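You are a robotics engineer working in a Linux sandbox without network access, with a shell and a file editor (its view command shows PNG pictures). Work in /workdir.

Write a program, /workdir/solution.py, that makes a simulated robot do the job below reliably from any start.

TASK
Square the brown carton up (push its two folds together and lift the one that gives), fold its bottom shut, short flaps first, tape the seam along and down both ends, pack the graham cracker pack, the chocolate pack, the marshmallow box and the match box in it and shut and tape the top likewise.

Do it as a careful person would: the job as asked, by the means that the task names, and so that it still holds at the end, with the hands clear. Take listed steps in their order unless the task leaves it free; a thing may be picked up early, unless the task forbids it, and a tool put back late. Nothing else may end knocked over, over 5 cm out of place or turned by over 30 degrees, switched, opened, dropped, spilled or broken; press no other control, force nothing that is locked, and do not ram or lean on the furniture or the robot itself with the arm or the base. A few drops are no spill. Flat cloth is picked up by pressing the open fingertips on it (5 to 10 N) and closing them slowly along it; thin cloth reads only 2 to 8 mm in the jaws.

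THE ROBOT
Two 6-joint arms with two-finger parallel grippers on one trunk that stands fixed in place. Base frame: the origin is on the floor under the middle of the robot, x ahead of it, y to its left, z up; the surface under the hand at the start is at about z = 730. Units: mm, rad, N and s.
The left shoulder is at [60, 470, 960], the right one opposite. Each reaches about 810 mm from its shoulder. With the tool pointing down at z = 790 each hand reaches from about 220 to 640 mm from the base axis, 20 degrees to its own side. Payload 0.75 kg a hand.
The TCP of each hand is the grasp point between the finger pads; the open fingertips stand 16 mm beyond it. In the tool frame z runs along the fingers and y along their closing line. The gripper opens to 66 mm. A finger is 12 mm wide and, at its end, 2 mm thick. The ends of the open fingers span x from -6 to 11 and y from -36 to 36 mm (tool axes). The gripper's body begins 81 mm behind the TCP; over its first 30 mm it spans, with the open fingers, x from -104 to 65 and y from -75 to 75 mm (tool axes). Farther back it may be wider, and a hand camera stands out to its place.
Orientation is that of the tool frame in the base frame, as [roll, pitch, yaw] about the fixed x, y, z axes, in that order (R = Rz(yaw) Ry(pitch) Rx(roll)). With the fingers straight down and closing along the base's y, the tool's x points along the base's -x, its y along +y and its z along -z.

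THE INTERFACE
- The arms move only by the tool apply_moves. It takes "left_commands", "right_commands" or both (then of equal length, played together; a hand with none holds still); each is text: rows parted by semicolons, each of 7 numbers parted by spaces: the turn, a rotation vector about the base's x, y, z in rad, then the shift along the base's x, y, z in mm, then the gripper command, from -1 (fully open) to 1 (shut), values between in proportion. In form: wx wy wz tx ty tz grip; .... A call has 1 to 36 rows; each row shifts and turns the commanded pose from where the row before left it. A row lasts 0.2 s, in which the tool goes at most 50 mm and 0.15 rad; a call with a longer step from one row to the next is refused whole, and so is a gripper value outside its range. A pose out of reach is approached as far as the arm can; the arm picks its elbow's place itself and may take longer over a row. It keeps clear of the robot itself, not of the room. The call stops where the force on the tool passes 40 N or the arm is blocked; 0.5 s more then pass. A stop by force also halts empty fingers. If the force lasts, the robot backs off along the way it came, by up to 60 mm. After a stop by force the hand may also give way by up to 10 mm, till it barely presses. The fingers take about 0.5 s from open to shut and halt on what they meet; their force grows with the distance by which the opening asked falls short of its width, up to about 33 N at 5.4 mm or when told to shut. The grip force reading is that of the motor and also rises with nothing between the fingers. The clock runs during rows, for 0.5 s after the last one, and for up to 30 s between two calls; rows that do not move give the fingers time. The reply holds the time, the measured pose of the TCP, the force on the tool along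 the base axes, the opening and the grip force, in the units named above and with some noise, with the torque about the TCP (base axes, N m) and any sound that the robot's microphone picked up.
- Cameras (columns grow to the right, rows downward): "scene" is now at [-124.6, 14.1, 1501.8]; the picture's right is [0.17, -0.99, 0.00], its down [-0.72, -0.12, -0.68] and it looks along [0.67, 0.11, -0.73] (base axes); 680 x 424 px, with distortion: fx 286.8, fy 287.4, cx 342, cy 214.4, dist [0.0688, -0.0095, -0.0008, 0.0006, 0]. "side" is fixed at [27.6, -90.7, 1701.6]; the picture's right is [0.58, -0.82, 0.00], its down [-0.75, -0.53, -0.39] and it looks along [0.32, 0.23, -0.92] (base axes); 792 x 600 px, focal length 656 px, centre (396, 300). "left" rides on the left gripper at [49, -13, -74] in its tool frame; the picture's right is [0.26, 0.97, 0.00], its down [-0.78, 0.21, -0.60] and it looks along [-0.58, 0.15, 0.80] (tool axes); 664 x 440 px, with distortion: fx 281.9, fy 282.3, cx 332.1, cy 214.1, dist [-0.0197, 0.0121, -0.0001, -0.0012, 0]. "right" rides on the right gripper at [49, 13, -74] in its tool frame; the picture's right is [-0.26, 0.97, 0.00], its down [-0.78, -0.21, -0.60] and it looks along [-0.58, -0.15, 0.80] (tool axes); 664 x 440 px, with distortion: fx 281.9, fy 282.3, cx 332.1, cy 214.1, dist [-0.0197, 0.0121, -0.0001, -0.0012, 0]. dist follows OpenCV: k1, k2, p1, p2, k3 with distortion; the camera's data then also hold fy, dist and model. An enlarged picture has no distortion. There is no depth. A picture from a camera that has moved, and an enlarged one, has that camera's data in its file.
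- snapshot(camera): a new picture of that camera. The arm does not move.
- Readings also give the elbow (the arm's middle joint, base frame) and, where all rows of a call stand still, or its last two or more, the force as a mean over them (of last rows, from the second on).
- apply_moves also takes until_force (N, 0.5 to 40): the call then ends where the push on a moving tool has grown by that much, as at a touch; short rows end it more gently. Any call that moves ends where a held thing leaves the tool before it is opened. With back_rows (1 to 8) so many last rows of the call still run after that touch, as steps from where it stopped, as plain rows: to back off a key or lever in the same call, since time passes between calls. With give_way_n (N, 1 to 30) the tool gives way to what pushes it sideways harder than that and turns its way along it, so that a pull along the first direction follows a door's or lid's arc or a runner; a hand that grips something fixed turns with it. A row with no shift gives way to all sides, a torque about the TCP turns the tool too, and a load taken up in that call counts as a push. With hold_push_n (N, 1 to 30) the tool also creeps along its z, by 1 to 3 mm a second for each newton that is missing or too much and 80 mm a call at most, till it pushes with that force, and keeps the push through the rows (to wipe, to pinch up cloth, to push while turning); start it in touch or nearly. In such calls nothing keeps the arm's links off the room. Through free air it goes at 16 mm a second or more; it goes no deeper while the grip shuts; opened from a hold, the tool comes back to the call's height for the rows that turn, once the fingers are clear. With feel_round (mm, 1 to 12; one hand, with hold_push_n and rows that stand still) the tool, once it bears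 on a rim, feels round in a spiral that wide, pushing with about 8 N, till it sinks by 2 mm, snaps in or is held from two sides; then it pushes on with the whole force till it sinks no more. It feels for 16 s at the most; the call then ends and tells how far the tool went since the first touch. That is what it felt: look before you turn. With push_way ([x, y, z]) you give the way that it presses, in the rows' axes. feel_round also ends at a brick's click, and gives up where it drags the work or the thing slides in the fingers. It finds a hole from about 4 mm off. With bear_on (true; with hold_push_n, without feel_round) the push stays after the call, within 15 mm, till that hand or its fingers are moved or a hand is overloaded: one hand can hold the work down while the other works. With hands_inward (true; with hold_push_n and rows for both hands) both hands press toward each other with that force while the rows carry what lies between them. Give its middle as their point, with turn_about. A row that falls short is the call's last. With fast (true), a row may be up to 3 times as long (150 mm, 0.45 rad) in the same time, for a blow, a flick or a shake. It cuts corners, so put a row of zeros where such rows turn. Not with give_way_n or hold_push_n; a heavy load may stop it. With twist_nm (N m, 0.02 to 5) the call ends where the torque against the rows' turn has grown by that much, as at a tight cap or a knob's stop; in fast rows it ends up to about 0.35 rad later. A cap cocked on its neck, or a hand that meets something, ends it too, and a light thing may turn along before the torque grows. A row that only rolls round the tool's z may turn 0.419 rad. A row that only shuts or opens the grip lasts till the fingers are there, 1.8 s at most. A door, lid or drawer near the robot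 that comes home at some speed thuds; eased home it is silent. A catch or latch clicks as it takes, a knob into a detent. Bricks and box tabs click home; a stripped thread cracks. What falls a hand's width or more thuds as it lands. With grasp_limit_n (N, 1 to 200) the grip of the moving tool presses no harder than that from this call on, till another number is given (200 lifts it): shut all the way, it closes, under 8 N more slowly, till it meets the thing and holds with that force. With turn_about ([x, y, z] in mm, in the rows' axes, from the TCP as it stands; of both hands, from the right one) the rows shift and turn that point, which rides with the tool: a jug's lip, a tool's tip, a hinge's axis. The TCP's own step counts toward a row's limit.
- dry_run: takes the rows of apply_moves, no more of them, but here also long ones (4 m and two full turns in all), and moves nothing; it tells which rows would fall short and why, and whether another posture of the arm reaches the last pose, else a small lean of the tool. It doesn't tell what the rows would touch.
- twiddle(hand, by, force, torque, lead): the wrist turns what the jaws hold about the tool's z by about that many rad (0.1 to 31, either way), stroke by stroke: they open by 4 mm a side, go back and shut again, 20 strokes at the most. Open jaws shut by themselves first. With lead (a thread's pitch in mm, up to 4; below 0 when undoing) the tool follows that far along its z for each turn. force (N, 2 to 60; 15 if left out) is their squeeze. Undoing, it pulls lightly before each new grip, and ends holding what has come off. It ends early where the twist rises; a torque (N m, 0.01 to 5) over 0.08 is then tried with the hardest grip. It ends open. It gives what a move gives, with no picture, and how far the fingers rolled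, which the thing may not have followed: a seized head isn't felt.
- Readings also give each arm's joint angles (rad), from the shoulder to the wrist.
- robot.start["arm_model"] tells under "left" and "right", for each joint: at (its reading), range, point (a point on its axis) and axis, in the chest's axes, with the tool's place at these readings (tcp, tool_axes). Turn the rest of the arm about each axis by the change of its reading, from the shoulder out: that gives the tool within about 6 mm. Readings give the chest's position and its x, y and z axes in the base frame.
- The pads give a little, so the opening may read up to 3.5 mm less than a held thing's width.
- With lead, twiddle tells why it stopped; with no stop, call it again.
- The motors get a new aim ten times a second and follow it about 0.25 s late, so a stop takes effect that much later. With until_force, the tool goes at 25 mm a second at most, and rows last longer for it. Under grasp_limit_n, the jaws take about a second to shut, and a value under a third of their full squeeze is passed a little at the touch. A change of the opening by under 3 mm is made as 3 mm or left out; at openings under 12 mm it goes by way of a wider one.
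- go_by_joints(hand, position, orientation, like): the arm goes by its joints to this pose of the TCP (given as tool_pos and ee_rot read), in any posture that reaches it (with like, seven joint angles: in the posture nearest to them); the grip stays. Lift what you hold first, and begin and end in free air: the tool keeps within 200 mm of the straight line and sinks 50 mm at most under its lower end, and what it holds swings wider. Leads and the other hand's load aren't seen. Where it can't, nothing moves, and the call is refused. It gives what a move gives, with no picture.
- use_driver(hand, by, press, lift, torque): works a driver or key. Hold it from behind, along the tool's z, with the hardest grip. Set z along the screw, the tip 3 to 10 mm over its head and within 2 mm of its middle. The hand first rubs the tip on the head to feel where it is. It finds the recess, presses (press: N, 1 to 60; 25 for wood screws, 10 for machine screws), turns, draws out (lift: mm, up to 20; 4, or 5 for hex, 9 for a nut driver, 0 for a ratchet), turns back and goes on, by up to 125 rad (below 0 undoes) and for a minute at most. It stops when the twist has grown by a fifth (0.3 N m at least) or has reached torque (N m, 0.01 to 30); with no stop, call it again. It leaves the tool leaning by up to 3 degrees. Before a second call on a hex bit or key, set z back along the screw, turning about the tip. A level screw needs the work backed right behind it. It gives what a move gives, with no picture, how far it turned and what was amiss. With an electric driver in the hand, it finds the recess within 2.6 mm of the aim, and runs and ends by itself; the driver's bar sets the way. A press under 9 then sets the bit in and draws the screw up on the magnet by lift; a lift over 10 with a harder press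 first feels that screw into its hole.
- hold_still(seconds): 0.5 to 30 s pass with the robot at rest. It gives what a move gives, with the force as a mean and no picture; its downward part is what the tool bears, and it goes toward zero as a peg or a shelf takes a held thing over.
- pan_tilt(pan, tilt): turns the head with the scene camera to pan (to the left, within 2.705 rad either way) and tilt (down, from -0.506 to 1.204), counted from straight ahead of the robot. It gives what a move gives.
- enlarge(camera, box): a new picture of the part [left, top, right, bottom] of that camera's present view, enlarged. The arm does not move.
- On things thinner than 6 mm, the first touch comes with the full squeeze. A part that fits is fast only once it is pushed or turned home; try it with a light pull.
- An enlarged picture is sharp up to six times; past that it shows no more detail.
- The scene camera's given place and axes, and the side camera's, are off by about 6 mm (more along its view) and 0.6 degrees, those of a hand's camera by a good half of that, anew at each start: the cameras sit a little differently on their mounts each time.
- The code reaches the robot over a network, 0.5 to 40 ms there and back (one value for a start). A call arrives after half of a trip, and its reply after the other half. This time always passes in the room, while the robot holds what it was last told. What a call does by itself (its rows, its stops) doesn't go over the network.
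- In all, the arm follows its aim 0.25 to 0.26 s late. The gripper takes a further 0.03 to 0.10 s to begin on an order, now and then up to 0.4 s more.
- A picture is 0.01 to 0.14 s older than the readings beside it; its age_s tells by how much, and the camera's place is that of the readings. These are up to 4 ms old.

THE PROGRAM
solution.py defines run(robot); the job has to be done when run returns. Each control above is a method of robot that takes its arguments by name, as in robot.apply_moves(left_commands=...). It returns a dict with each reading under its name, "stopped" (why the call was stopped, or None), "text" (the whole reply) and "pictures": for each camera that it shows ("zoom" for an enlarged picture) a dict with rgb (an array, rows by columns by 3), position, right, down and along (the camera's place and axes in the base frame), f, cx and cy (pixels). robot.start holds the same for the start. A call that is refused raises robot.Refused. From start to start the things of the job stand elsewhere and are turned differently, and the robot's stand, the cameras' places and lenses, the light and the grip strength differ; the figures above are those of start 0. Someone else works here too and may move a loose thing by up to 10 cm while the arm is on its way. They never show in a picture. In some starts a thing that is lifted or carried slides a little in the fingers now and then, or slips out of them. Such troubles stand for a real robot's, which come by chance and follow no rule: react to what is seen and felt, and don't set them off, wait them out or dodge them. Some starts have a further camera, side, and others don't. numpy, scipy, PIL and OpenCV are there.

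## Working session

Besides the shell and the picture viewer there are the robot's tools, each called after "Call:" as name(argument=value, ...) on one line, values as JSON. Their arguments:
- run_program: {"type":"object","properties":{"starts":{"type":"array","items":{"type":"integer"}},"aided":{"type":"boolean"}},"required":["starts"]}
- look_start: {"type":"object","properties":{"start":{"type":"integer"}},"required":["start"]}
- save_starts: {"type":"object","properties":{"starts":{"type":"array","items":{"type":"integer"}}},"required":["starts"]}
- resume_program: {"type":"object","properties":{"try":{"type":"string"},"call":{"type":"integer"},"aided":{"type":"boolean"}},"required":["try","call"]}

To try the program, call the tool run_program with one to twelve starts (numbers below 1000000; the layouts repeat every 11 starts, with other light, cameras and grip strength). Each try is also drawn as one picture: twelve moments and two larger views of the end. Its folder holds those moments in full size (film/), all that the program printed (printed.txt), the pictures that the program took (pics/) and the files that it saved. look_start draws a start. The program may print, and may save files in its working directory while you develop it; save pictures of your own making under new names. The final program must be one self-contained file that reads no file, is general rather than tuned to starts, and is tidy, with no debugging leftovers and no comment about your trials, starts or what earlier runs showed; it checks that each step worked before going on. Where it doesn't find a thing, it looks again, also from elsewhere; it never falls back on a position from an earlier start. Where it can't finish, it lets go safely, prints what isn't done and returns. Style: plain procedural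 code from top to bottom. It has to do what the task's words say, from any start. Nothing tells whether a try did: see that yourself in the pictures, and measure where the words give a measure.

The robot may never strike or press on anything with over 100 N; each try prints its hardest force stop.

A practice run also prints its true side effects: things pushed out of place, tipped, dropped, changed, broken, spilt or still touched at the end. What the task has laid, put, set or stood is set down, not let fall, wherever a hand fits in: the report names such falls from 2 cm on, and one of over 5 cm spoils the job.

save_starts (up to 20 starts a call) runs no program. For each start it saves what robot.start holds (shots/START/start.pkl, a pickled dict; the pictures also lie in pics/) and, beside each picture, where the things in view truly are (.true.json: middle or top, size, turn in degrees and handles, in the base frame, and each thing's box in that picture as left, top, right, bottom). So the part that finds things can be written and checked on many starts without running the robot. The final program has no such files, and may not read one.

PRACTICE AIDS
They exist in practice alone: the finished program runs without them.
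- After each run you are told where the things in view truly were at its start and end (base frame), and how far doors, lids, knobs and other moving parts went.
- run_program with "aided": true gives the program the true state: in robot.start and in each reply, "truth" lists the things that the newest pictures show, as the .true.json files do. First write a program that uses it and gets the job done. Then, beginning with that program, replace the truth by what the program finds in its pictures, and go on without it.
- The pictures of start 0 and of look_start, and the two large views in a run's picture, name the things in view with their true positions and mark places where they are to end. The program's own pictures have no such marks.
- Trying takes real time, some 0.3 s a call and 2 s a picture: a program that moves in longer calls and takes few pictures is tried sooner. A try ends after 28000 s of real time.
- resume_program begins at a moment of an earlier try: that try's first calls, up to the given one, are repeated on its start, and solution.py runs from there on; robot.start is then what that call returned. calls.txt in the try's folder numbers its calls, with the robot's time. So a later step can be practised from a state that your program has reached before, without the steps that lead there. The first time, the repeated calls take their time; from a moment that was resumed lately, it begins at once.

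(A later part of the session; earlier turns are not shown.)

```bash
cd /workdir && cat src/8aretrieve.py
```

```text
# ---------------------------------------------------------------- getting the gun back after a fall

# Colours, and points about the hub that have them: on the roll, on the roller and on the handle.
GUN_MARKS = [(('roll', 'red'), np.array([52 * r + z * Z for r in RING for z in (-22, 22)])),
             (('roll',), np.array([ROLLER - HUB + z * Z for z in (-18, 0, 18)])),
             (('red', 'pink'), np.array([[x, y, z] for x in (-149, -120, -90, -60) for y in (-26, -10) for z in (17, 41)]) - HUB)]
# The hub's height, the pitch and the roll of the gun at rest: on its plate, on its face, and on edge.
GUN_RESTS = [(29, 0, 0), (29, 0, 180), (55, -21, -90), (55, 15, -90), (55, 45, -90), (55, -8, 90)]
HANDLE_END = vec(-128, -18, 29)
# A fallen gun is drawn toward a free place, and laid down there with its nose at a spot and its handle along a yaw.
FREE_PLACE, NOSE_SPOT, LAYING_YAW = vec(450, -440, TABLE), vec(530, -330, TABLE), 62


def fit_gun(views, near):
    """The hub's place and the attitude with which the gun best covers its colours in all views, and no table or paper."""
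    votes = [(view, points, np.float32(mask(view, *colours) & spanned(mask(view, 'table'))) - 0.3 * np.float32(mask(view, 'table', 'paper')))
             for view in views for colours, points in GUN_MARKS]

    def scores(guesses):
        attitudes = Rotation.from_euler('ZYX', guesses[:, 3:], degrees=True).inv().as_matrix()
        return sum(mask_at(view, cells, guesses[:, None, :3] + points @ attitudes).sum(axis=1) / len(points) ** 0.5 for view, points, cells in votes)

    fits, chance = [], np.random.default_rng(0)
    for height, pitch, roll in GUN_RESTS:
        guesses = vec(*near[:2], TABLE + height, 0, pitch, roll) + vec(90, 90, 0, 180, 0, 0) * chance.normal(size=(24000, 6))
        for scale in (1, 0.7, 0.5, 0.3, 0.2, 0.1):
            best, spread = guesses[np.argsort(-scores(guesses))[:int(10 + 50 * scale)]], scale * vec(16, 16, 2, 14, 2 + 8 * (roll == -90), 1)
            guesses = np.r_[best, best[chance.integers(len(best), size=1500)] + spread * chance.normal(size=(1500, 6))]
        fits.append(best[0])
    note('   fit', scores(np.array(fits)) / len(views), fits[np.argmax(scores(np.array(fits)))], gun_truth(), 'call', CALLS[0])
    best = fits[np.argmax(scores(np.array(fits)))]
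    need(scores(best[None])[0] > 2 * len(views), 'the tape gun cannot be made out')
    return best[:3], gun_attitude(*best[3:])


def see_fallen_gun():
    views = list(looks(vec(560, -380, TABLE), 750))[1:]
    near = next((middle for view in views for middle, *_ in blobs(view, 'red', 35)), None)
    need(near is not None, 'the tape gun is not in sight')
    hub = fit_gun(views, near)[0]
    views += filter(None, [view_from('right', [vec(min(hub[0], x), y, 1080) for x in (600, 520, 440, 360)], hub) for y in (-320, -560)])
    return fit_gun(views, hub)


def level(way):
    return unit(way * vec(1, 1, 0))


def first_path(paths, *bulks):
    """The first of some paths that the right hand can follow, keeping off the carton and other bulks at its start."""
    for path in paths:
        if (ease('right', path[0]) > 0.1 and in_reach('right', [raised(path[0], 90), path[0]], [state['bulk'], *bulks])
                and plan({'right': path}, 15, {'right': posture('right', raised(path[0], 90))})):
            return path
    return None


def reach_down(pose):
    travel('right', raised(pose, 90))
    go('right', raised(pose, 45))
    settle('right')
    need(go('right', pose, step=6) and lag('right')[2] > -7, 'the fingers came down on something')


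def hanging_paths(hub, attitude, on_edge):
    """Paths from a pinch on the handle's end to where the gun hangs over the free place."""
    way, end = level(attitude[:, 0]), hub + attitude @ (HANDLE_END - HUB)
    end[2] = max(end[2] - 18, TABLE + 6)
    swing = about(Z, -np.arctan2(*(end - SHOULDER['right'])[1::-1]))
    for closing in [attitude[:, 2]] if on_edge else [attitude[:, 1], -attitude[:, 1]]:
        lifted = [(FREE_PLACE + 325 * Z, swing @ frame(leaning(way, lean), closing)) for lean in (0, -15, 0)]
        for lean in (0, 15, -15, 30, -30):
            yield [(end, frame(leaning(way, lean), closing))] + lifted


def raking_paths(hub, attitude, on_edge):
    """Paths for the open fingers to draw the gun by its roll toward the free place; on edge, it topples that way."""
    toward, outward = level(FREE_PLACE - hub), level(hub - SHOULDER['right'])
    ways = [turn(Z, aside) @ toward for aside in sorted(range(-90, 91, 10), key=abs)]
    for way in [level(attitude[:, 2]) * np.sign(attitude[:, 2] @ toward)] if on_edge else ways:
        start, across = hub + (25 * Z - 95 * way if on_edge else -72 * way), np.cross(way, Z)
        x, y, _ = (HUB + (np.array([start + 34 * across, start - 34 * across]) - hub) @ attitude).T
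        if on_edge or np.all((x < 60) & (np.abs(y + 20) > (24 if attitude[2, 2] > 0 else 42))):
            for lean, flip in ((lean, flip) for lean in (0, 15, 25, 35) for flip in (1, -1)):
                R, last = (frame(leaning(outward, degrees), flip * across) for degrees in (lean, lean / 2))
                yield [(start, R), (start + 170 * way, last), (start + 155 * way + 60 * Z, last)]


def lay_flat(spin, on_edge):
    """Stand the hanging gun on its nose, and tilt it over onto its plate; spin is the tool's roll that turns its face up."""
    way = turn(Z, LAYING_YAW) @ X
    axis = np.cross(way, Z)
    R = turn(axis, 15) @ turn(Z, LAYING_YAW) @ DOWN @ turn(Z, spin)
    end = NOSE_SPOT + 29 * way - 265 * R[:, 2]
    last, most = (62, 60) if on_edge else (69, 35)
    arc = [(NOSE_SPOT + turn(axis, tilt) @ (end - NOSE_SPOT), turn(axis, min(tilt, most)) @ R) for tilt in np.linspace(0, last, 9)]
    need(play({'right': blend(state['right']['q'], posture('right', raised(arc[0], 45)))}) and go('right', arc, step=10), 'the tape gun does not come down')
    rep('   laid', 'right'); dlook((480, -420, 780), 700)
    jaws(right=66)
    shift('right', 15 * Z - 45 * aim('right')[1][:, 2], step=10)


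def retrieve_gun():
    """Hang a fallen gun by its handle and lay it down the right way up, or else draw it nearer."""
    hub, attitude = see_fallen_gun()
    on_edge = abs(attitude[2, 2]) < 0.6
    path = first_path(hanging_paths(hub, attitude, on_edge), (hub, level(attitude[:, 0]), vec(45, 45, 55 if on_edge else 26)))
    if path:
        note('   pinch', path[0][0], 'tool', path[0][1][:, 2] * 100)
        reach_down(path[0])
        jaws(right=0, grasp_limit_n=10)
        need(17 < gap('right') < 40, 'the fingers missed the handle')
        need(go('right', path[1:], step=12), 'the tape gun slipped')
        jaws(right=0, grasp_limit_n=FULL_SQUEEZE)
        rep('   hangs', 'right')
        lay_flat(90 if on_edge else 180 * (attitude[2, 2] * attitude[:, 0] @ frame(-Z, path[0][1][:, 1])[:, 0] > 0), on_edge)
    else:
        path = first_path(raking_paths(hub, attitude, on_edge))
        need(path, 'the tape gun lies out of reach')
        note('   rake', path[0][0], path[1][0] - path[0][0], 'tool', path[0][1][:, 2] * 100)
        reach_down(path[0])
        dlook((550, -420, 780), 800)
        go('right', path[1:], step=10)


def bring_gun(goal):
    """Get the gun to lie at a pose, from wherever it is; returns the pose that it has then."""
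    for step in [lambda: shove_gun(goal), retrieve_gun] * 6 + [lambda: shove_gun(goal)]:
        try:
            pose = step()
            if pose is not None:
                return pose
        except Trouble as trouble:
            note('   TROUBLE', repr(trouble), where(trouble))
            print('Going after the tape gun, as %s.' % trouble)
        withdraw('right')
    raise Trouble('the tape gun cannot be got back')
```

```bash
cd /workdir && for s in 0 1 2 3 4; do echo "== $s"; grep -E "SLIP|fit |pinch|rake|laid|hangs|TROUBLE|STOP|FAILED" runs/111_start$s/log.txt | cut -c1-210 | head -48; done
```

```text
== 0
   pinched r tip[ 316.6 -102.9  962.7] err[0.9 0.9 2.7] F[1. 1. 0.] gap2.3
SLIP in lift_gun row 29 of 74
   TROUBLE Trouble('the tape gun slipped') need:126 < lift_gun:1565 < lay_strip:1710
   TROUBLE Trouble('the tape gun is not in sight') find_gun:835 < shove_gun:890 < <lambda>:1517
   fit [5.9 5.4 7.  6.9 5.3 8.2] [ 512.7 -473.6  784.1  -38.7   -7.8   92.2] ([476.0, -455.0, 776.0], -39.0, 90, [406.0, -398.0, 748.0]) call 358
   fit [5.5 5.4 6.6 6.6 4.5 8. ] [ 514.  -474.7  782.   -39.9   -6.9   90.3] ([476.0, -455.0, 776.0], -39.0, 90, [406.0, -398.0, 748.0]) call 364
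   pinch [ 392.8 -373.   736. ] tool [   0.   -0. -100.]
   hangs r tip[ 449.3 -439.6 1048.1] err[-0.7  0.4 -6.9] F[ 7. -0. -1.] gap33.8
   laid r tip[ 416.  -546.2  816.6] err[ 0.8 -0.3  1.3] F[-2.  3.  4.] gap33.8
   pinched r tip[320.8 -96.6 872.7] err[-0.4 -0.2 -0.8] F[-1. -0.  4.] gap2.3 snap
   pinched r tip[ 370.4 -114.2  881.4] err[0.1 1.7 0.4] F[-4. -4. -0.] gap2.3
   pinched r tip[ 373.1 -129.3  860.1] err[-0.   0.3  0.3] F[3. 3. 1.] gap2.3
   pinched r tip[ 286.6 -128.8  858.8] err[-0.3 -1.7 -1. ] F[2. 1. 0.] gap2.5
SLIP in lay_gun row 24 of 77
   TROUBLE Trouble('the tape gun is not in sight') find_gun:835 < shove_gun:890 < <lambda>:1517
   fit [4.6 6.8 5.7 5.3 5.4 5. ] [ 590.7 -197.7  755.2  271.1    0.3  177.6] ([592.0, -168.0, 757.0], -92.0, 176, [613.0, -75.0, 751.0]) call 980
   fit [3.7 5.2 3.6 3.2 3.2 3.3] [ 589.4 -195.5  752.3  -91.2    0.6  176.8] ([592.0, -168.0, 757.0], -92.0, 176, [613.0, -75.0, 751.0]) call 986
   TROUBLE Trouble('the tape gun lies out of reach') need:126 < retrieve_gun:1508
   TROUBLE Trouble('the tape gun is not in sight') find_gun:835 < shove_gun:890 < <lambda>:1517
   fit [4.5 6.7 5.6 5.3 5.6 5.1] [ 591.2 -198.   752.3  272.1    1.5  178.7] ([592.0, -168.0, 757.0], -92.0, 176, [613.0, -75.0, 751.0]) call 998
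   fit [3.7 5.2 3.7 3.2 3.3 3.2] [ 589.3 -196.1  753.2  -91.     0.   176.4] ([592.0, -168.0, 757.0], -92.0, 176, [613.0, -75.0, 751.0]) call 1004
   TROUBLE Trouble('the tape gun lies out of reach') need:126 < retrieve_gun:1508
   TROUBLE Trouble('the tape gun is not in sight') find_gun:835 < shove_gun:890 < <lambda>:1517
   fit [4.5 6.7 5.8 5.2 5.4 5. ] [ 590.4 -196.7  754.7  -89.1    0.4  177.8] ([592.0, -168.0, 757.0], -92.0, 176, [613.0, -75.0, 751.0]) call 1016
   fit [3.5 5.1 3.8 3.3 3.4 3.3] [ 590.2 -196.7  754.7  -90.9   -0.9  179.3] ([592.0, -168.0, 757.0], -92.0, 176, [613.0, -75.0, 751.0]) call 1022
   TROUBLE Trouble('the tape gun lies out of reach') need:126 < retrieve_gun:1508
   TROUBLE Trouble('the tape gun is not in sight') find_gun:835 < shove_gun:890 < <lambda>:1517
   fit [4.6 6.6 5.6 5.2 5.4 5. ] [ 592.7 -198.8  753.9  273.7    2.3  178.3] ([592.0, -168.0, 757.0], -92.0, 176, [613.0, -75.0, 751.0]) call 1034
   fit [3.7 5.2 3.8 3.4 3.3 3.3] [ 589.7 -194.7  755.3  -91.2   -0.1  177.6] ([592.0, -168.0, 757.0], -92.0, 176, [613.0, -75.0, 751.0]) call 1040
   TROUBLE Trouble('the tape gun lies out of reach') need:126 < retrieve_gun:1508
   TROUBLE Trouble('the tape gun is not in sight') find_gun:835 < shove_gun:890 < <lambda>:1517
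   fit [4.6 6.4 5.6 5.2 5.5 5.2] [ 589.2 -200.6  756.6  265.8   -4.5  178.2] ([592.0, -168.0, 757.0], -92.0, 176, [613.0, -75.0, 751.0]) call 1052
   fit [3.6 5.  3.8 3.3 3.3 3.2] [ 587.2 -200.5  758.5  -92.3   -1.2  181.7] ([592.0, -168.0, 757.0], -92.0, 176, [613.0, -75.0, 751.0]) call 1058
   TROUBLE Trouble('the tape gun lies out of reach') need:126 < retrieve_gun:1508
   TROUBLE Trouble('the tape gun is not in sight') find_gun:835 < shove_gun:890 < <lambda>:1517
   fit [4.6 6.6 5.5 5.3 5.3 5.2] [ 591.8 -199.1  752.7  273.3    1.8  178. ] ([592.0, -168.0, 757.0], -92.0, 176, [613.0, -75.0, 751.0]) call 1070
   fit [3.6 5.2 3.6 3.3 3.4 3.3] [ 589.4 -195.1  754.7  -91.     0.1  176.7] ([592.0, -168.0, 757.0], -92.0, 176, [613.0, -75.0, 751.0]) call 1076
   TROUBLE Trouble('the tape gun lies out of reach') need:126 < retrieve_gun:1508
   TROUBLE Trouble('the tape gun is not in sight') find_gun:835 < shove_gun:890 < <lambda>:1517
FAILED Trouble('the tape gun cannot be got back') bring_gun:1526 < tidy_up:1944 < <module>:1
== 1
   pinched r tip[317.1 -99.4 962.1] err[-0.3  1.   2.1] F[1. 3. 0.] gap2.7
SLIP in sight_gun row 4 of 7
   TROUBLE Trouble('the tape gun is not in the hand as it should be') need:126 < sight_gun:1599 < lay_strip:1713
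   TROUBLE Trouble('the tape gun is not in sight') find_gun:835 < shove_gun:890 < <lambda>:1517
   fit [4.  6.6 4.5 3.5 3.9 4.4] [ 606.6 -393.4  756.7 -243.9   -2.2  179.8] ([617.0, -429.0, 757.0], 116.0, 176, [642.0, -520.0, 751.0]) call 355
   fit [3.5 5.6 2.6 1.7 1.7 2.4] [ 606.6 -395.2  756.4  116.6   -2.5  178.6] ([617.0, -429.0, 757.0], 116.0, 176, [642.0, -520.0, 751.0]) call 361
   pinch [ 656.4 -551.8  736. ] tool [ 11.6 -23.1 -96.6]
   hangs r tip[ 453.  -437.6 1048.3] err[ 3.   2.4 -6.7] F[-5. -0. -7.] gap21.7
   laid r tip[ 415.1 -552.9  784.6] err[ 4.   0.6 -0.2] F[-2.  3.  0.] gap21.7
   pinched r tip[326.1 -96.9 871.9] err[ 0.5  4.  -1.6] F[-1. -2.  2.] gap2.7 snap
   pinched r tip[ 373.1 -117.4  878.7] err[-0.5 -0.4 -2.3] F[ 0. -0.  2.] gap2.7
   TROUBLE Trouble('a thing is not where it was') need:126 < take:870 < stow:1888
   pinched r tip[ 369.5 -129.6  860.9] err[-1.3  0.5  1. ] F[6. 3. 0.] gap2.7
   pinched r tip[ 290.1 -126.6  859.5] err[-0.7 -0.2 -0.3] F[2. 3. 0.] gap2.7
SLIP in lift_gun row 57 of 73
   TROUBLE Trouble('the tape gun slipped') need:126 < lift_gun:1565 < lay_strip:1710
   TROUBLE Trouble('a pose is out of reach') need:126 < travel:418 < take:863 < shove_gun:893 < <lambda>:1517
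   fit [6.8 4.7 5.1 4.3 5.3 5.1] [ 592.2 -200.6  755.2  234.     1.5    0.6] None call 993
   fit [7.1 5.  5.  5.  3.8 4.2] [ 589.5 -201.4  753.5  233.5    2.8   -0.5] None call 999
   rake [ 652.1 -165.7  753.5] [-147.7  -84.2    0. ] tool [ 37.7  19.1 -90.6]
   TROUBLE Trouble('the fingers came down on something') need:126 < reach_down:1451 < retrieve_gun:1510
   TROUBLE Trouble('a pose is out of reach') need:126 < travel:418 < take:863 < shove_gun:893 < <lambda>:1517
   fit [6.9 4.5 4.9 4.2 5.2 4.9] [ 588.1 -202.6  756.4 -124.1    0.9    1.2] None call 1019
   fit [7.2 4.9 5.1 5.  3.7 4.3] [ 584.3 -199.9  754.9  234.3    2.3   -1.9] None call 1025
   rake [ 646.2 -163.1  754.9] [-146.1  -87.     0. ] tool [ 37.6  19.4 -90.6]
   TROUBLE Trouble('the fingers came down on something') need:126 < reach_down:1451 < retrieve_gun:1510
   TROUBLE Trouble('a pose is out of reach') need:126 < travel:418 < take:863 < shove_gun:893 < <lambda>:1517
   fit [6.9 4.4 4.9 4.7 5.1 4.9] [ 586.5 -202.4  757.7 -124.1    1.3    0.3] None call 1045
   fit [7.2 4.9 4.9 5.  3.6 4.4] [ 585.4 -200.8  755.5  236.7    1.4   -2.1] None call 1051
   rake [ 647.5 -164.3  755.5] [-146.5  -86.2    0. ] tool [ 37.6  19.3 -90.6]
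   TROUBLE Trouble('the fingers came down on something') need:126 < reach_down:1451 < retrieve_gun:1510
   TROUBLE Trouble('a pose is out of reach') need:126 < travel:418 < take:863 < shove_gun:893 < <lambda>:1517
   fit [6.8 4.3 5.  4.2 5.1 4.9] [ 589.5 -201.8  754.4 -122.1    2.7    1.3] None call 1071
   fit [7.1 5.  4.9 4.9 3.8 4.4] [ 583.1 -200.1  755.4 -123.3    2.1   -1. ] None call 1077
   rake [ 644.8 -163.   755.4] [-145.7  -87.5    0. ] tool [ 37.6  19.4 -90.6]
   TROUBLE Trouble('the fingers came down on something') need:126 < reach_down:1451 < retrieve_gun:1510
   TROUBLE Trouble('a pose is out of reach') need:126 < travel:418 < take:863 < shove_gun:893 < <lambda>:1517
   fit [6.9 4.4 5.  4.3 5.1 5.1] [ 582.9 -202.   755.8 -123.6   -0.6    0.4] None call 1097
   fit [7.1 4.9 4.9 5.  3.8 4.3] [ 587.  -199.1  752.5  237.8    3.     1.5] None call 1103
   rake [ 649.1 -162.7  752.5] [-146.7  -86.     0. ] tool [ 37.6  19.3 -90.6]
   TROUBLE Trouble('the fingers came down on something') need:126 < reach_down:1451 < retrieve_gun:1510
   TROUBLE Trouble('a pose is out of reach') need:126 < travel:418 < take:863 < shove_gun:893 < <lambda>:1517
   fit [7.  4.8 5.1 4.9 5.3 5.2] [ 585.4 -202.5  753.6 -121.7    0.9    3. ] None call 1121
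   fit [7.1 4.9 5.3 5.2 3.8 4.5] [ 585.3 -198.8  757.8 -120.4    1.4   -0.2] None call 1127
   rake [ 647.2 -162.   757.8] [-146.2  -86.8    0. ] tool [ 37.6  19.4 -90.6]
   STOP stopped in row 6 (right hand): the force on the tool passed its limit at 44 N (the readings are from after the stop); the commanded pose is now the measured one [[0.57, 0.65, 1.29, -0.0, 1.16, 2.63]]
   TROUBLE Trouble('the right hand was stopped on its way') need:126 < travel:423 < take:863 < shove_gun:893 < <lambda>:1517
FAILED Trouble('the tape gun cannot be got back') bring_gun:1526 < tape_seam:1728 < tape_seam:2062 < <module>:1
== 2
   pinched r tip[312.8 -96.5 960.1] err[-2.1  0.1  0.1] F[2. 4. 0.] gap2.4
   pinched r tip[326.6 -99.  874.3] err[ 0.1 -1.7  0.8] F[1. 2. 0.] gap2.4 snap
   pinched r tip[ 373.  -116.1  881.2] err[-1.3 -1.   0.2] F[ 5.  5. -1.] gap2.4
   pinched r tip[ 376.8 -122.3  859. ] err[ 1.  -0.1 -0.8] F[-4. -3.  1.] gap2.5
   pinched r tip[ 286.6 -124.3  858.3] err[-0.8  0.1 -1.5] F[-2. -3. -0.] gap2.5
SLIP in lift_gun row 62 of 74
   TROUBLE Trouble('the tape gun slipped') need:126 < lift_gun:1565 < lay_strip:1710
   TROUBLE Trouble('the tape gun is not in sight') find_gun:835 < shove_gun:890 < <lambda>:1517
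   fit [5.3 5.8 8.5 8.6 5.  6. ] [ 621.7 -304.1  778.5 -189.1  -22.4  -90.5] None call 965
   fit [5.  5.6 8.  7.8 4.9 6.3] [ 613.  -301.3  784.2  170.4  -22.3  -89.9] None call 971
   rake [ 628.8 -207.6  809.2] [ -28.2 -167.6    0. ] tool [ 24.8   7.6 -96.6]
   TROUBLE Trouble('the tape gun is not in sight') find_gun:835 < shove_gun:890 < <lambda>:1517
   fit [5.1 4.6 9.3 9.3 4.6 6. ] [ 605.6 -420.6  784.2 -173.7  -23.2  -88.9] None call 995
   fit [4.7 5.  9.  8.9 4.3 6.2] [ 600.1 -416.6  787.1 -175.   -22.9  -90.8] None call 1001
   rake [ 592.4 -321.9  812.1] [  13.8 -169.4    0. ] tool [   0.    0. -100.]
   TROUBLE Trouble('the tape gun is not in sight') find_gun:835 < shove_gun:890 < <lambda>:1517
   fit [3.6 3.5 6.3 2.6 2.6 3.7] [ 613.7 -537.7  775.7 -166.6  -19.5  -90.3] None call 1025
   fit [4.6 4.7 7.7 7.6 2.9 5.6] [ 609.9 -533.1  784.   190.6  -22.3  -89.3] None call 1031
   rake [ 627.8 -626.4  809. ] [-32. 167.   0.] tool [ 25.7  -2.9 -96.6]
   TROUBLE Trouble('a pose is out of reach') need:126 < travel:418 < take:863 < shove_gun:893 < <lambda>:1517
   fit [9.9 7.  7.6 7.8 7.1 7.2] [ 593.1 -402.2  756.8 -188.1    1.     0.1] None call 1049
   fit [8.1 5.9 5.9 6.  4.2 5.4] [ 593.7 -404.2  757.1  171.8    1.5   -0.6] None call 1055
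   rake [ 663.5 -386.8  757.1] [-165.   -41.1    0. ] tool [ 25.7   3.2 -96.6]
   TROUBLE Trouble('a pose is out of reach') need:126 < move:289 < go:294 < shove_gun:896 < <lambda>:1517
   fit [10.   7.3  7.4  6.6  6.5  6.8] [ 458.2 -442.7  756.4  173.2   -1.     0.6] None call 1101
   fit [7.6 5.5 5.5 5.4 3.8 5.2] [ 456.7 -442.2  756.7  172.9    0.6    0.4] None call 1107
   pinch [ 621.1 -437.1  740.1] tool [ 25.7  -3.2 -96.6]
   hangs r tip[ 451.7 -442.1 1049. ] err[ 1.7 -2.1 -6. ] F[-5.  0. -7.] gap21.8
   laid r tip[ 414.8 -556.6  784.6] err[ 3.7 -3.1 -0.2] F[-2.  3.  1.] gap21.8
== 3
   pinched r tip[ 315.9 -101.2  960.5] err[ 0.2 -0.1  0.5] F[ 1.  2. -0.] gap2.3
SLIP in lift_gun row 59 of 74
   TROUBLE Trouble('the tape gun slipped') need:126 < lift_gun:1565 < lay_strip:1710
   TROUBLE Trouble('the tape gun is not in sight') find_gun:835 < shove_gun:890 < <lambda>:1517
   fit [3.1 2.3 2.6 2.5 2.5 2.9] [ 618.4 -146.8  756.9 -142.6    0.6   -1.4] ([651.0, -109.0, 759.0], -145.0, 0, [718.0, -41.0, 759.0]) call 331
   fit [5.4 3.8 4.1 4.  3.5 3.6] [ 618.2 -141.6  757.8 -144.2    1.3    0.4] ([651.0, -109.0, 759.0], -145.0, 0, [718.0, -41.0, 759.0]) call 337
   rake [ 686.1 -165.6  757.8] [-160.3   56.5    0. ] tool [ 49.4  29.1 -81.9]
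   TROUBLE Trouble('the tape gun is not in sight') find_gun:835 < shove_gun:890 < <lambda>:1517
   fit [4.1 3.4 4.9 3.3 4.7 4.3] [ 469.5 -133.2  782.4 -115.3  -34.4  -90.1] ([497.0, -61.0, 759.0], -91.0, 0, [481.0, 33.0, 759.0]) call 361
   fit [5.7 4.7 6.1 6.  4.3 5.1] [ 450.4 -159.3  785.1  243.9  -28.9  -91.4] ([497.0, -61.0, 759.0], -91.0, 0, [481.0, 33.0, 759.0]) call 367
   TROUBLE Trouble('the tape gun lies out of reach') need:126 < retrieve_gun:1508
   TROUBLE Trouble('the tape gun is not in sight') find_gun:835 < shove_gun:890 < <lambda>:1517
   fit [4.1 3.5 4.8 4.5 4.7 4.3] [ 479.  -136.6  780.7  252.3  -34.6  -91.4] ([497.0, -61.0, 759.0], -91.0, 0, [481.0, 33.0, 759.0]) call 379
   fit [5.6 5.  6.1 6.  4.5 5. ] [ 462.3 -175.3  789.5  250.1  -29.2  -90.9] ([497.0, -61.0, 759.0], -91.0, 0, [482.0, 33.0, 759.0]) call 385
   TROUBLE Trouble('the tape gun lies out of reach') need:126 < retrieve_gun:1508
   TROUBLE Trouble('the tape gun is not in sight') find_gun:835 < shove_gun:890 < <lambda>:1517
   fit [4.1 3.4 4.9 3.8 4.8 4.4] [ 474.4 -140.   784.4 -105.3  -35.   -90.3] ([498.0, -61.0, 759.0], -91.0, 0, [482.0, 32.0, 759.0]) call 397
   fit [5.7 5.  6.1 5.9 4.3 5.2] [ 454.  -156.3  782.7 -476.5  -29.3  -91.8] ([498.0, -61.0, 759.0], -91.0, 0, [482.0, 32.0, 759.0]) call 403
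   TROUBLE Trouble('the tape gun lies out of reach') need:126 < retrieve_gun:1508
   TROUBLE Trouble('the tape gun is not in sight') find_gun:835 < shove_gun:890 < <lambda>:1517
   fit [4.1 3.4 4.7 4.8 4.7 4.3] [ 476.2 -138.6  784.3 -108.4  -34.1  -89.4] ([498.0, -61.0, 759.0], -91.0, 0, [482.0, 32.0, 759.0]) call 415
   fit [5.8 5.  6.2 4.9 4.5 5.1] [ 454.1 -156.8  777.9  245.8  -28.7  -91.1] ([498.0, -61.0, 759.0], -91.0, 0, [482.0, 32.0, 759.0]) call 421
   TROUBLE Trouble('the tape gun lies out of reach') need:126 < retrieve_gun:1508
   TROUBLE Trouble('the tape gun is not in sight') find_gun:835 < shove_gun:890 < <lambda>:1517
   fit [4.1 3.4 4.8 4.6 4.8 4.4] [ 476.6 -138.6  782.7 -108.3  -34.3  -89.4] ([498.0, -61.0, 759.0], -91.0, 0, [482.0, 32.0, 759.0]) call 433
   fit [5.9 4.9 6.1 6.1 4.4 5.1] [ 452.  -165.   784.3 -114.3  -29.1  -92.3] ([498.0, -61.0, 759.0], -91.0, 0, [482.0, 32.0, 759.0]) call 439
   TROUBLE Trouble('the tape gun lies out of reach') need:126 < retrieve_gun:1508
   TROUBLE Trouble('the tape gun is not in sight') find_gun:835 < shove_gun:890 < <lambda>:1517
FAILED Trouble('the tape gun cannot be got back') bring_gun:1526 < tape_seam:1728 < tape_seam:2062 < <module>:1
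== 4
   pinched r tip[311.4 -93.7 959.5] err[-2.5 -0.2 -0.5] F[4. 5. 1.] gap2.4
SLIP in lift_gun row 39 of 74
   TROUBLE Trouble('the tape gun slipped') need:126 < lift_gun:1565 < lay_strip:1710
   pinched r tip[316.1 -94.3 872.9] err[-1.  -1.2 -0.6] F[ 0.  5. -0.] gap2.4 snap
   pinched r tip[ 371.8 -114.7  879.5] err[ 1.  -0.5 -1.5] F[-1. -2.  4.] gap2.4
   STOP stopped in row 5 (left hand): the held thing left the tool; the commanded pose is now the measured one [[-0.6, 0.49, 1.71, -0.01, 0.94, -2.17]]
   TROUBLE Trouble('the chocolate pack slipped from the fingers') need:126 < carry:976 < stow:1894
   TROUBLE Trouble('the fingers came down on something') need:126 < take:874 < stow:1888
   pinched r tip[ 373.1 -119.2  858.3] err[ 3.   0.6 -1.6] F[-2. -1.  1.] gap2.4
   pinched r tip[ 283.3 -125.9  859.6] err[ 0.3 -0.8 -0.2] F[ 2.  2. -0.] gap2.4
SLIP in lay_gun row 19 of 77
   TROUBLE Trouble('a pose is out of reach') need:126 < travel:418 < take:863 < shove_gun:893 < <lambda>:1517
   fit [9.6 7.5 8.6 8.5 7.1 8. ] [ 620.4 -254.   759.8 -222.9   -0.4    0.4] ([651.0, -272.0, 759.0], 136.0, 0, [730.0, -325.0, 759.0]) call 1028
   fit [7.6 7.  7.1 7.1 4.5 6.7] [ 620.  -252.   757.9  136.     1.5    0.4] ([651.0, -272.0, 759.0], 136.0, 0, [730.0, -325.0, 759.0]) call 1034
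   rake [ 676.8 -207.7  757.9] [-134.2 -104.4    0. ] tool [ 39.4  15.3 -90.6]
```

```bash
cd /workdir && cat src/8btape.py; cat dev/x_slip.py
```

```text
# ---------------------------------------------------------------- taping

END = LENGTH / 2 + BOARD
GUN_AT_HAND = vec(510, -425, -40)


def gun_attitude(yaw, pitch, roll=90):
    return turn(Z, yaw) @ turn(Y, pitch) @ turn(X, roll)


def wielding(roller, attitude):
    """The right hand's pose that puts the gun's roller at a place."""
    place, R = state['held']
    return roller + attitude @ (place - ROLLER), attitude @ R


def rolling(along, height, pitch, aside=0):
    """The right hand's pose with the roller at a place along the seam, and at a height above the shut flaps."""
    return wielding(on_box(along, aside + state['track'], 2 + height), gun_attitude(state['box'][2], pitch))


def on_nose(pose):
    """Poses that roll the gun up from lying at a pose till it leans on its roller, and carry it to the carton's side."""
    poses = []
    for part in np.linspace(0, 1, 11):
        attitude = gun_attitude(pose[2], 48 * part ** 0.7, 70 * part ** 1.5)
        height = ROLLER[2] * abs(attitude[2, 2]) + 12 * np.hypot(*attitude[2, :2])
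        poses.append(wielding(placed(np.r_[ROLLER[:2], height], pose), attitude))
    beside = on_box(END + 25, -180, 2 + UPENDED - state['rim'])
    return poses + [wielding(vec(530, -380, TABLE + 55), gun_attitude(-12, 48, 70)), wielding(beside, gun_attitude(-8, 50, 80))]


def lift_gun(pose):
    pose = take('right', GUN, pose, WORK_GRIP, 22, FULL_SQUEEZE)
    note('   gun', pose, tr('tape gun'))
    over = rolling(END + 15, max(40, UPENDED - state['rim']), 80, -80)
    need(go('right', on_nose(pose) + [over], step=15), 'the tape gun slipped')


def lay_gun():
    p, R = aim('right')
    state.update(held=WORK_GRIP, track=0)
    roller = p + R @ state['held'][1].T @ (ROLLER - state['held'][0])
    poses = on_nose(GUN_AT_HAND)
    if 15 < gap('right') < 30:
        last = np.argmin([np.linalg.norm(place - p) + 200 * np.linalg.norm(attitude - R) for place, attitude in poses])
        if roller[1] > -320:
            go('right', raised((p, R), max(0, on_box(0, 0, 25)[2] - roller[2])))
            last = -1
        go('right', poses[last::-1], step=15)
    withdraw('right')


def sight_gun():
    """Hold the gun over the far end, and see where the carton stands; returns how far the gun has swung in the fingers."""
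    need(any(go('right', rolling(END + out, 40, 80), step=12) for out in (5, 15)), 'the tape gun does not come up')
    settle('right', within=2)
    p, R = tip_pose('right')
    view = scene_view(p - 110 * Z, 400)
    band = np.array([[[x, -40, z] for x in range(30, 130, 5)] for z in (-3, 0, 9, 13, 45, 49, 58, 61)], float)

    def match(grip):
        hue, saturation, _ = sample(view, 'hsv', p + (band - grip[0]) @ grip[1] @ R.T).T
        rows = (saturation * (np.abs(hue - 30) < 15)).mean(axis=0)
        return rows[2:6].mean() - rows[[0, 1, 6, 7]].mean()

    swings = np.arange(-14, 14.1, 0.25)
    grips = [(WORK_GRIP[0], turn(Y, swung) @ WORK_GRIP[1]) for swung in swings]
    scores = np.convolve([match(grip) for grip in grips], np.ones(7) / 7, 'same')
    note('   swung', swings[np.argmax(scores)], 'score', round(100 * scores.max()))
    need(scores.max() > 0.15 and gap('right') > 15, 'the tape gun is not in the hand as it should be')
    state['held'] = grips[np.argmax(scores)]
    find_box()
    gunlog('sighted', False)
    return swings[np.argmax(scores)]


def hold_box(along):
    """Press the carton down with the left hand, behind or before its middle."""
    lean, skew = (42, 40) if along < 0 else (55, 80)
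    travel('left', holding_down(along, 70, 0, lean, skew))
    go('left', holding_down(along, 5, 0, lean, skew))
    go('left', holding_down(along, -22, 0, lean, skew), step=6)
    rep('   holding', 'left')


def release_box():
    if not parked('left'):
        shift('left', 70 * Z)
        park('left')


def press_roller(poses, twist):
    """Go through poses till the tape is heard to take or the gun bears a twist; returns the number of the last one."""
    rips = state['rips']
    for k, pose in enumerate(poses):
        need(go('right', pose, step=4), 'the tape gun ran into something')
        if state['rips'] > rips or state['reading']['right_ft_torque'] @ box_axes()[1] / twist > 1:
            break
    gunlog('press %d' % k, False)
    return k


def tape_far_end(more):
    go('right', [rolling(END + 24, 25, 85), rolling(END + 22, -52, 85)], step=8)
    settle('right', within=2)
    depth = 4 * press_roller([rolling(END - 4 * k, -52, 85) for k in range(11)], -0.7) + 4 + more
    go('right', [rolling(END - depth, height, 85) for height in (-52, -4)], step=4)
    gunlog('up')
    go('right', [rolling(END + 20, -8, 80), rolling(END + 20, 25, 76)], step=8)


def tape_top(more):
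    """Roll along the seam; returns how much higher than expected the hand is when the roller bears on the flaps."""
    def at(along, height):
        return rolling(along, height, 72.5 + along / 15)

    rips = state['rips']
    go('right', at(END - 22, 26), step=8)
    settle('right', within=1.5)
    need(creep({'right': -Z}, 36, give=6, step=3), 'the roller does not find the carton')
    level = 22 + (aim('right')[0] - at(END - 22, 26)[0])[2]
    height = level + 1 - more
    gunlog('down %.0f' % height, False)
    go('right', [at(END - 13, height), at(END - 75, height)], step=4)
    gunlog('top')
    state['tacked'] |= state['rips'] > rips
    need(state['tacked'], 'the tape does not take on the flaps')
    release_box()
    find_box()
    go('right', at(-END - 3, height + 2), step=4)
    gunlog('top')
    go('right', at(-END - 3, 25), step=8)
    return level


def tape_near_end(more, level):
    pitch, onward = (22, 6) if state['rim'] == UPENDED else (26, 3)

    def at(depth, height):
        return rolling(-END - 12 + depth, level + height + 0.9 * depth, pitch)

    go('right', [rolling(-END - 30, 25, 45), rolling(-END - 30, 0, pitch)], step=8)
    hold_box(30)
    go('right', rolling(-END - 22, level - 14, pitch), step=4)
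    settle('right', within=2)
    depth = 3 * press_roller([at(3 * k, -14) for k in range(10)], 1.1) + onward + more
    go('right', [at(depth, -14), at(depth, -50)], step=4)
    gunlog('down')
    go('right', [rolling(-END - 30, level - 45, pitch + 3), rolling(-END - 30, 0, 35)], step=6)
    go('right', [rolling(-END - 30, 60, 45), rolling(-END - 30, 60, 60, -120)], step=12)


def bare(view, places):
    """Whether a stretch of the seam is no redder than the card beside it; places are given along it and above the shut flaps."""
    points = np.array([[[on_box(along, middle + aside, 2 + height) for aside in range(-9, 10, 2)] for along, height in places]
                       for middle in (-40, 0, 40)])
    colours = np.log(10. + sample(view, 'rgb', points))
    right, seam, left = np.median(colours[..., 0] - colours[..., 1], axis=2)
    contrast = seam - np.maximum(left, right)
    note('   tape', np.round(100 * contrast).astype(int))
    return bool(np.any(np.convolve(contrast < 0.022, np.ones(3), 'valid') == 3))


def untaped():
    """Which of the far end, the top and the near end still lack tape."""
    find_box()
    view = scene_view(on_box(-20, 0, 0), 450)
    top = bare(view, [(along, 0) for along in np.arange(-END + 5, END - 4, 4)])
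    near = bare(view, [(-END, -depth) for depth in range(6, 56, 4)])
    view = view_from('right', [on_box(END + 100, aside, 110) for aside in (-80, -110, -140)], on_box(END, 0, -30))
    need(view, 'the far end cannot be seen')
    return bare(view, [(END, -depth) for depth in range(6, 56, 4)]), top, near


def lay_strip(pose, more, track, slant):
    """Take the gun from where it lies, and run it up the far end, along the seam and down the near end.

    It goes `more` mm deeper and `track` mm to the left: on the far end `slant` mm more so, on the near end that much less."""
    state.update(held=WORK_GRIP, track=track)
    try:
        lift_gun(pose)
        go('left', holding_down(-45, -22), step=6)
        # Pressed on an end, the gun gives sideways, and the more so the more it sags in the fingers.
        slant += 3.5 - 1.1 * np.clip(sight_gun(), -5, 2)
        state['track'] = track + slant
        tape_far_end(more / 2)
        state['track'] = track
        sight_gun()
        level = tape_top(more)
        state['track'] = track - slant
        tape_near_end(more, np.clip(level, -7, 6))
        release_box()
    finally:
        lay_gun()


def tape_seam():
    for way in ((0, 0, 0), (2, 0, 6), (3, 6, 0), (3, -6, 0), (5, 0, 11), (6, 0, 0), (4, 0, -7)):
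        pose = bring_gun(GUN_AT_HAND)
        try:
            if state['tacked']:
                release_box()
                find_box()
                hold_box(-45)
            lay_strip(pose, *way)
            need(not any(untaped()), 'a part of the seam is bare')
            return
        except Trouble as trouble:
            note('   TROUBLE', repr(trouble), where(trouble)); dlook(w=900, tag='trouble')
            print('Taping again, as %s.' % trouble)
    raise Trouble('the tape does not take all along the seam')

# harness: let the gun go once per seam, somewhere on its way
SLIP={}
_play=play; _tape_seam=tape_seam
def play(planned,tries=3):
    names=[f.name for f in traceback.extract_stack()]
    if SLIP and list(planned)==['right'] and SLIP['in'] in names and len(planned['right'])>=SLIP['least'] and 15<gap('right')<30 and 'take' not in names:
        if SLIP['skip']>0: SLIP['skip']-=1
        else:
            pl=planned['right']; a,b=SLIP['part']; n=max(1,int(len(pl)*(a+(b-a)*SLIP['u']))); what=SLIP['in']; SLIP.clear()
            _play({'right':pl[:n]}); note('SLIP in',what,'row',n,'of',len(pl)); gunlog('slip',False)
            jaws(right=66); state['robot'].hold_still(seconds=1.0); state['halted']='slip'
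            return False
    return _play(planned,tries)
def tape_seam():
    rng=np.random.default_rng(int(abs(joint_offset['left'][3])*1e7)+CALLS[0])
    kinds=[('lift_gun',20,0,(0.15,0.65)),('lift_gun',20,0,(0.65,1)),('lift_gun',20,0,(0.65,1)),('sight_gun',3,0,(0,1)),('sight_gun',3,1,(0,1)),('lay_gun',20,0,(0.1,0.5)),('lay_gun',20,0,(0.1,0.8))]
    k=kinds[rng.integers(len(kinds))]
    SLIP.update({'in':k[0],'least':k[1],'skip':k[2],'part':k[3],'u':rng.uniform()})
    _tape_seam()
```

```bash
cd /workdir && for s in 4 5 6 7 8 9 10; do echo "== $s"; grep -E "SLIP|fit |pinch |rake|laid|hangs|TROUBLE|STOP|FAILED" runs/111_start$s/log.txt | grep -v "not in sight" | awk '!/fit/ || (++n%2==0)' | cut -c1-190 | head -22; done
```

```text
== 4
SLIP in lift_gun row 39 of 74
   TROUBLE Trouble('the tape gun slipped') need:126 < lift_gun:1565 < lay_strip:1710
   STOP stopped in row 5 (left hand): the held thing left the tool; the commanded pose is now the measured one [[-0.6, 0.49, 1.71, -0.01, 0.94, -2.17]]
   TROUBLE Trouble('the chocolate pack slipped from the fingers') need:126 < carry:976 < stow:1894
   TROUBLE Trouble('the fingers came down on something') need:126 < take:874 < stow:1888
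SLIP in lay_gun row 19 of 77
   TROUBLE Trouble('a pose is out of reach') need:126 < travel:418 < take:863 < shove_gun:893 < <lambda>:1517
   fit [7.6 7.  7.1 7.1 4.5 6.7] [ 620.  -252.   757.9  136.     1.5    0.4] ([651.0, -272.0, 759.0], 136.0, 0, [730.0, -325.0, 759.0]) call 1034
   rake [ 676.8 -207.7  757.9] [-134.2 -104.4    0. ] tool [ 39.4  15.3 -90.6]
== 5
SLIP in lay_gun row 22 of 77
   fit [4.2 4.6 6.9 7.1 4.2 4.7] [ 641.5 -218.   782.5  -93.6  -21.1  -91.3] ([646.0, -174.0, 779.0], -94.0, 90, [652.0, -81.0, 762.0]) call 845
   TROUBLE Trouble('the tape gun lies out of reach') need:126 < retrieve_gun:1508
   fit [4.3 4.5 6.8 7.  4.2 4.7] [ 639.8 -219.9  785.8  -93.7  -21.4  -89.1] ([646.0, -174.0, 779.0], -94.0, 90, [652.0, -81.0, 762.0]) call 863
   TROUBLE Trouble('the tape gun lies out of reach') need:126 < retrieve_gun:1508
   fit [4.1 4.7 6.8 6.8 4.2 4.6] [ 639.2 -222.4  785.3  -94.4  -21.5  -89.6] ([646.0, -174.0, 779.0], -94.0, 90, [652.0, -81.0, 762.0]) call 881
   TROUBLE Trouble('the tape gun lies out of reach') need:126 < retrieve_gun:1508
   fit [4.1 4.6 6.8 6.8 4.2 4.6] [ 639.7 -219.2  784.7  -92.6  -21.1  -91.1] ([646.0, -174.0, 779.0], -94.0, 90, [652.0, -81.0, 762.0]) call 899
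   TROUBLE Trouble('the tape gun lies out of reach') need:126 < retrieve_gun:1508
   fit [4.2 4.6 6.8 6.7 4.2 4.6] [ 643.2 -219.   782.4  267.9  -21.8  -88.3] ([646.0, -174.0, 779.0], -94.0, 90, [652.0, -81.0, 762.0]) call 917
   TROUBLE Trouble('the tape gun lies out of reach') need:126 < retrieve_gun:1508
   fit [4.2 4.6 6.6 6.7 4.1 4.6] [ 643.1 -221.5  784.4  -92.5  -20.4  -88.7] ([646.0, -174.0, 779.0], -94.0, 90, [652.0, -81.0, 762.0]) call 935
   TROUBLE Trouble('the tape gun lies out of reach') need:126 < retrieve_gun:1508
FAILED Trouble('the tape gun cannot be got back') bring_gun:1526 < tidy_up:1944 < <module>:1
== 6
SLIP in sight_gun row 2 of 8
   TROUBLE Trouble('the tape gun is not in the hand as it should be') need:126 < sight_gun:1599 < lay_strip:1713
   fit [4.5 4.4 6.8 7.  7.  5. ] [ 593.1 -292.6  781.9 -109.    25.7  -90.1] None call 811
   rake [ 683.  -323.4  806.9] [-160.8   55.1    0. ] tool [ 24.6   8.2 -96.6]
   TROUBLE Trouble('the fingers came down on something') need:126 < reach_down:1451 < retrieve_gun:1510
   fit [4.5 4.  6.6 7.  6.9 4.8] [ 591.2 -291.7  785.7  249.5   24.8  -93.1] None call 836
   rake [ 680.9 -323.   810.7] [-160.5   55.9    0. ] tool [ 24.5   8.2 -96.6]
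   fit [3.6 4.1 6.7 6.7 3.5 4.4] [ 560.1 -212.3  790.1  258.3  -20.9  -90.2] None call 866
   rake [ 653.1 -231.7  815.1] [-166.4   34.7    0. ] tool [ 37.6  19.4 -90.6]
   fit [4.8 4.9 7.3 7.3 4.1 4.9] [ 516.9 -239.9  779.9  243.6  -20.7  -89.6] None call 896
   TROUBLE Trouble('the tape gun lies out of reach') need:126 < retrieve_gun:1508
   fit [4.5 4.8 7.  7.1 3.8 4.7] [ 516.1 -240.2  780.9 -117.4  -19.8  -89. ] None call 914
   TROUBLE Trouble('the tape gun lies out of reach') need:126 < retrieve_gun:1508
   fit [4.9 5.2 7.4 7.3 4.  4.9] [ 517.4 -242.8  780.7 -115.7  -20.   -91.2] None call 932
   TROUBLE Trouble('the tape gun lies out of reach') need:126 < retrieve_gun:1508
FAILED Trouble('the tape gun cannot be got back') bring_gun:1526 < tape_seam:1728 < tape_seam:2062 < <module>:1
== 7
SLIP in lay_gun row 34 of 79
== 8
   STOP stopped in row 36 (right hand): the held thing left the tool; the commanded pose is now the measured one [[-0.11, -0.02, 2.24, 1.15, 0.61, -2.73]]
SLIP in lay_gun row 37 of 79
   TROUBLE Trouble('the fingers missed their grip') need:126 < take:878 < stow:1888
   fit [2.4 4.4 2.2 2.2 1.8 2.1] [ 429.3 -364.8  754.1  -37.6   -0.4  181.8] None call 816
   rake [ 357.6 -371.6  754.1] [169.3  15.9   0. ] tool [   0.    0. -100.]
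   STOP stopped in row 7 (right hand): the force on the tool passed its limit at 51 N (the readings are from after the stop); the commanded pose is now the measured one [[0.32, 0.25, 2.24, 0
   TROUBLE Trouble('the fingers came down on something') need:126 < reach_down:1451 < retrieve_gun:1510
   fit [2.7 4.2 2.8 2.6 2.  2.5] [ 437.6 -357.4  757.7  -45.5    0.2  180.1] None call 845
   rake [ 365.6 -355.5  757.7] [169.9  -4.3   0. ] tool [   0.    0. -100.]
   fit [4.4 6.  4.  3.9 2.6 3.8] [ 604.8 -315.1  757.5  -16.7   -1.5  180.4] None call 873
   TROUBLE Trouble('the tape gun lies out of reach') need:126 < retrieve_gun:1508
   fit [4.4 6.2 3.8 3.8 2.5 3.6] [ 598.2 -315.9  757.4  -18.    -1.6  182.3] None call 891
   TROUBLE Trouble('the tape gun lies out of reach') need:126 < retrieve_gun:1508
   fit [4.4 6.2 3.8 3.8 2.5 3.6] [ 600.1 -316.3  758.1 -377.9   -2.2  180.9] None call 909
   TROUBLE Trouble('the tape gun lies out of reach') need:126 < retrieve_gun:1508
   fit [4.5 6.3 4.  3.9 2.6 3.7] [ 601.8 -315.7  754.9  -17.4   -1.   181.4] None call 927
   TROUBLE Trouble('the tape gun lies out of reach') need:126 < retrieve_gun:1508
FAILED Trouble('the tape gun cannot be got back') bring_gun:1526 < tape_seam:1728 < tape_seam:2062 < <module>:1
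== 9
   STOP stopped in row 3 (right hand): the force on the tool passed its limit at 41 N (the readings are from after the stop); the commanded pose is now the measured one [[-0.88, 0.65, 1.69, 
SLIP in lift_gun row 56 of 74
   TROUBLE Trouble('the tape gun slipped') need:126 < lift_gun:1565 < lay_strip:1710
   fit [2.1 2.  4.  2.  2.4 2.2] [ 586.4 -169.7  783.1 -435.7  -20.6  -90. ] ([574.0, -130.0, 779.0], -77.0, 90, [553.0, -39.0, 762.0]) call 355
   rake [ 678.5 -146.2  808.1] [-164.7  -42.     0. ] tool [ 49.8  28.4 -81.9]
   TROUBLE Trouble('the fingers came down on something') need:126 < reach_down:1451 < retrieve_gun:1510
   fit [2.6 2.5 4.2 3.  3.1 2.5] [ 588.2 -168.   782.   -74.9  -22.3  -88.5] ([574.0, -130.0, 779.0], -77.0, 90, [553.0, -39.0, 762.0]) call 383
   rake [ 679.7 -142.3  807. ] [-163.6  -46.     0. ] tool [ 49.8  28.5 -81.9]
   TROUBLE Trouble('the fingers came down on something') need:126 < reach_down:1451 < retrieve_gun:1510
   fit [2.8 2.8 4.2 3.2 3.3 2.6] [ 586.7 -166.8  784.2  -74.8  -23.5  -88.3] ([574.0, -130.0, 779.0], -77.0, 90, [553.0, -39.0, 762.0]) call 411
   rake [ 678.  -140.7  809.2] [-163.5  -46.6    0. ] tool [ 49.7  28.6 -81.9]
   fit [4.8 4.6 6.8 5.9 4.  4.6] [ 499.2 -215.   791.7 -115.6  -25.3  -90.7] ([516.0, -181.0, 779.0], -116.0, 90, [556.0, -97.0, 762.0]) call 441
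   TROUBLE Trouble('the tape gun lies out of reach') need:126 < retrieve_gun:1508
   fit [4.9 4.6 7.  6.1 4.3 4.8] [ 500.6 -214.6  787.4  244.3  -24.4  -92.2] ([516.0, -181.0, 779.0], -116.0, 90, [556.0, -97.0, 762.0]) call 459
   TROUBLE Trouble('the tape gun lies out of reach') need:126 < retrieve_gun:1508
   fit [4.7 4.7 7.1 6.8 4.2 4.9] [ 498.9 -217.   788.1 -115.1  -26.1  -92.1] ([516.0, -181.0, 779.0], -116.0, 90, [556.0, -97.0, 762.0]) call 477
   TROUBLE Trouble('the tape gun lies out of reach') need:126 < retrieve_gun:1508
FAILED Trouble('the tape gun cannot be got back') bring_gun:1526 < tape_seam:1728 < tape_seam:2062 < <module>:1
== 10
   TROUBLE Trouble('the carton did not tip over') need:126 < tip_over:1795
   TROUBLE Trouble('a pose is out of reach') need:126 < move:289 < tip_over:1787
   TROUBLE Trouble('a pose is out of reach') need:126 < travel:418 < set_upright:1811
   TROUBLE Trouble('a pose is out of reach') need:126 < travel:418 < set_upright:1811
   TROUBLE Trouble('a pose is out of reach') need:126 < travel:418 < set_upright:1811
FAILED Trouble('a pose is out of reach') need:126 < travel:418 < set_upright:1811 < insist:709 < turn_over:1828 < <module>:1
```

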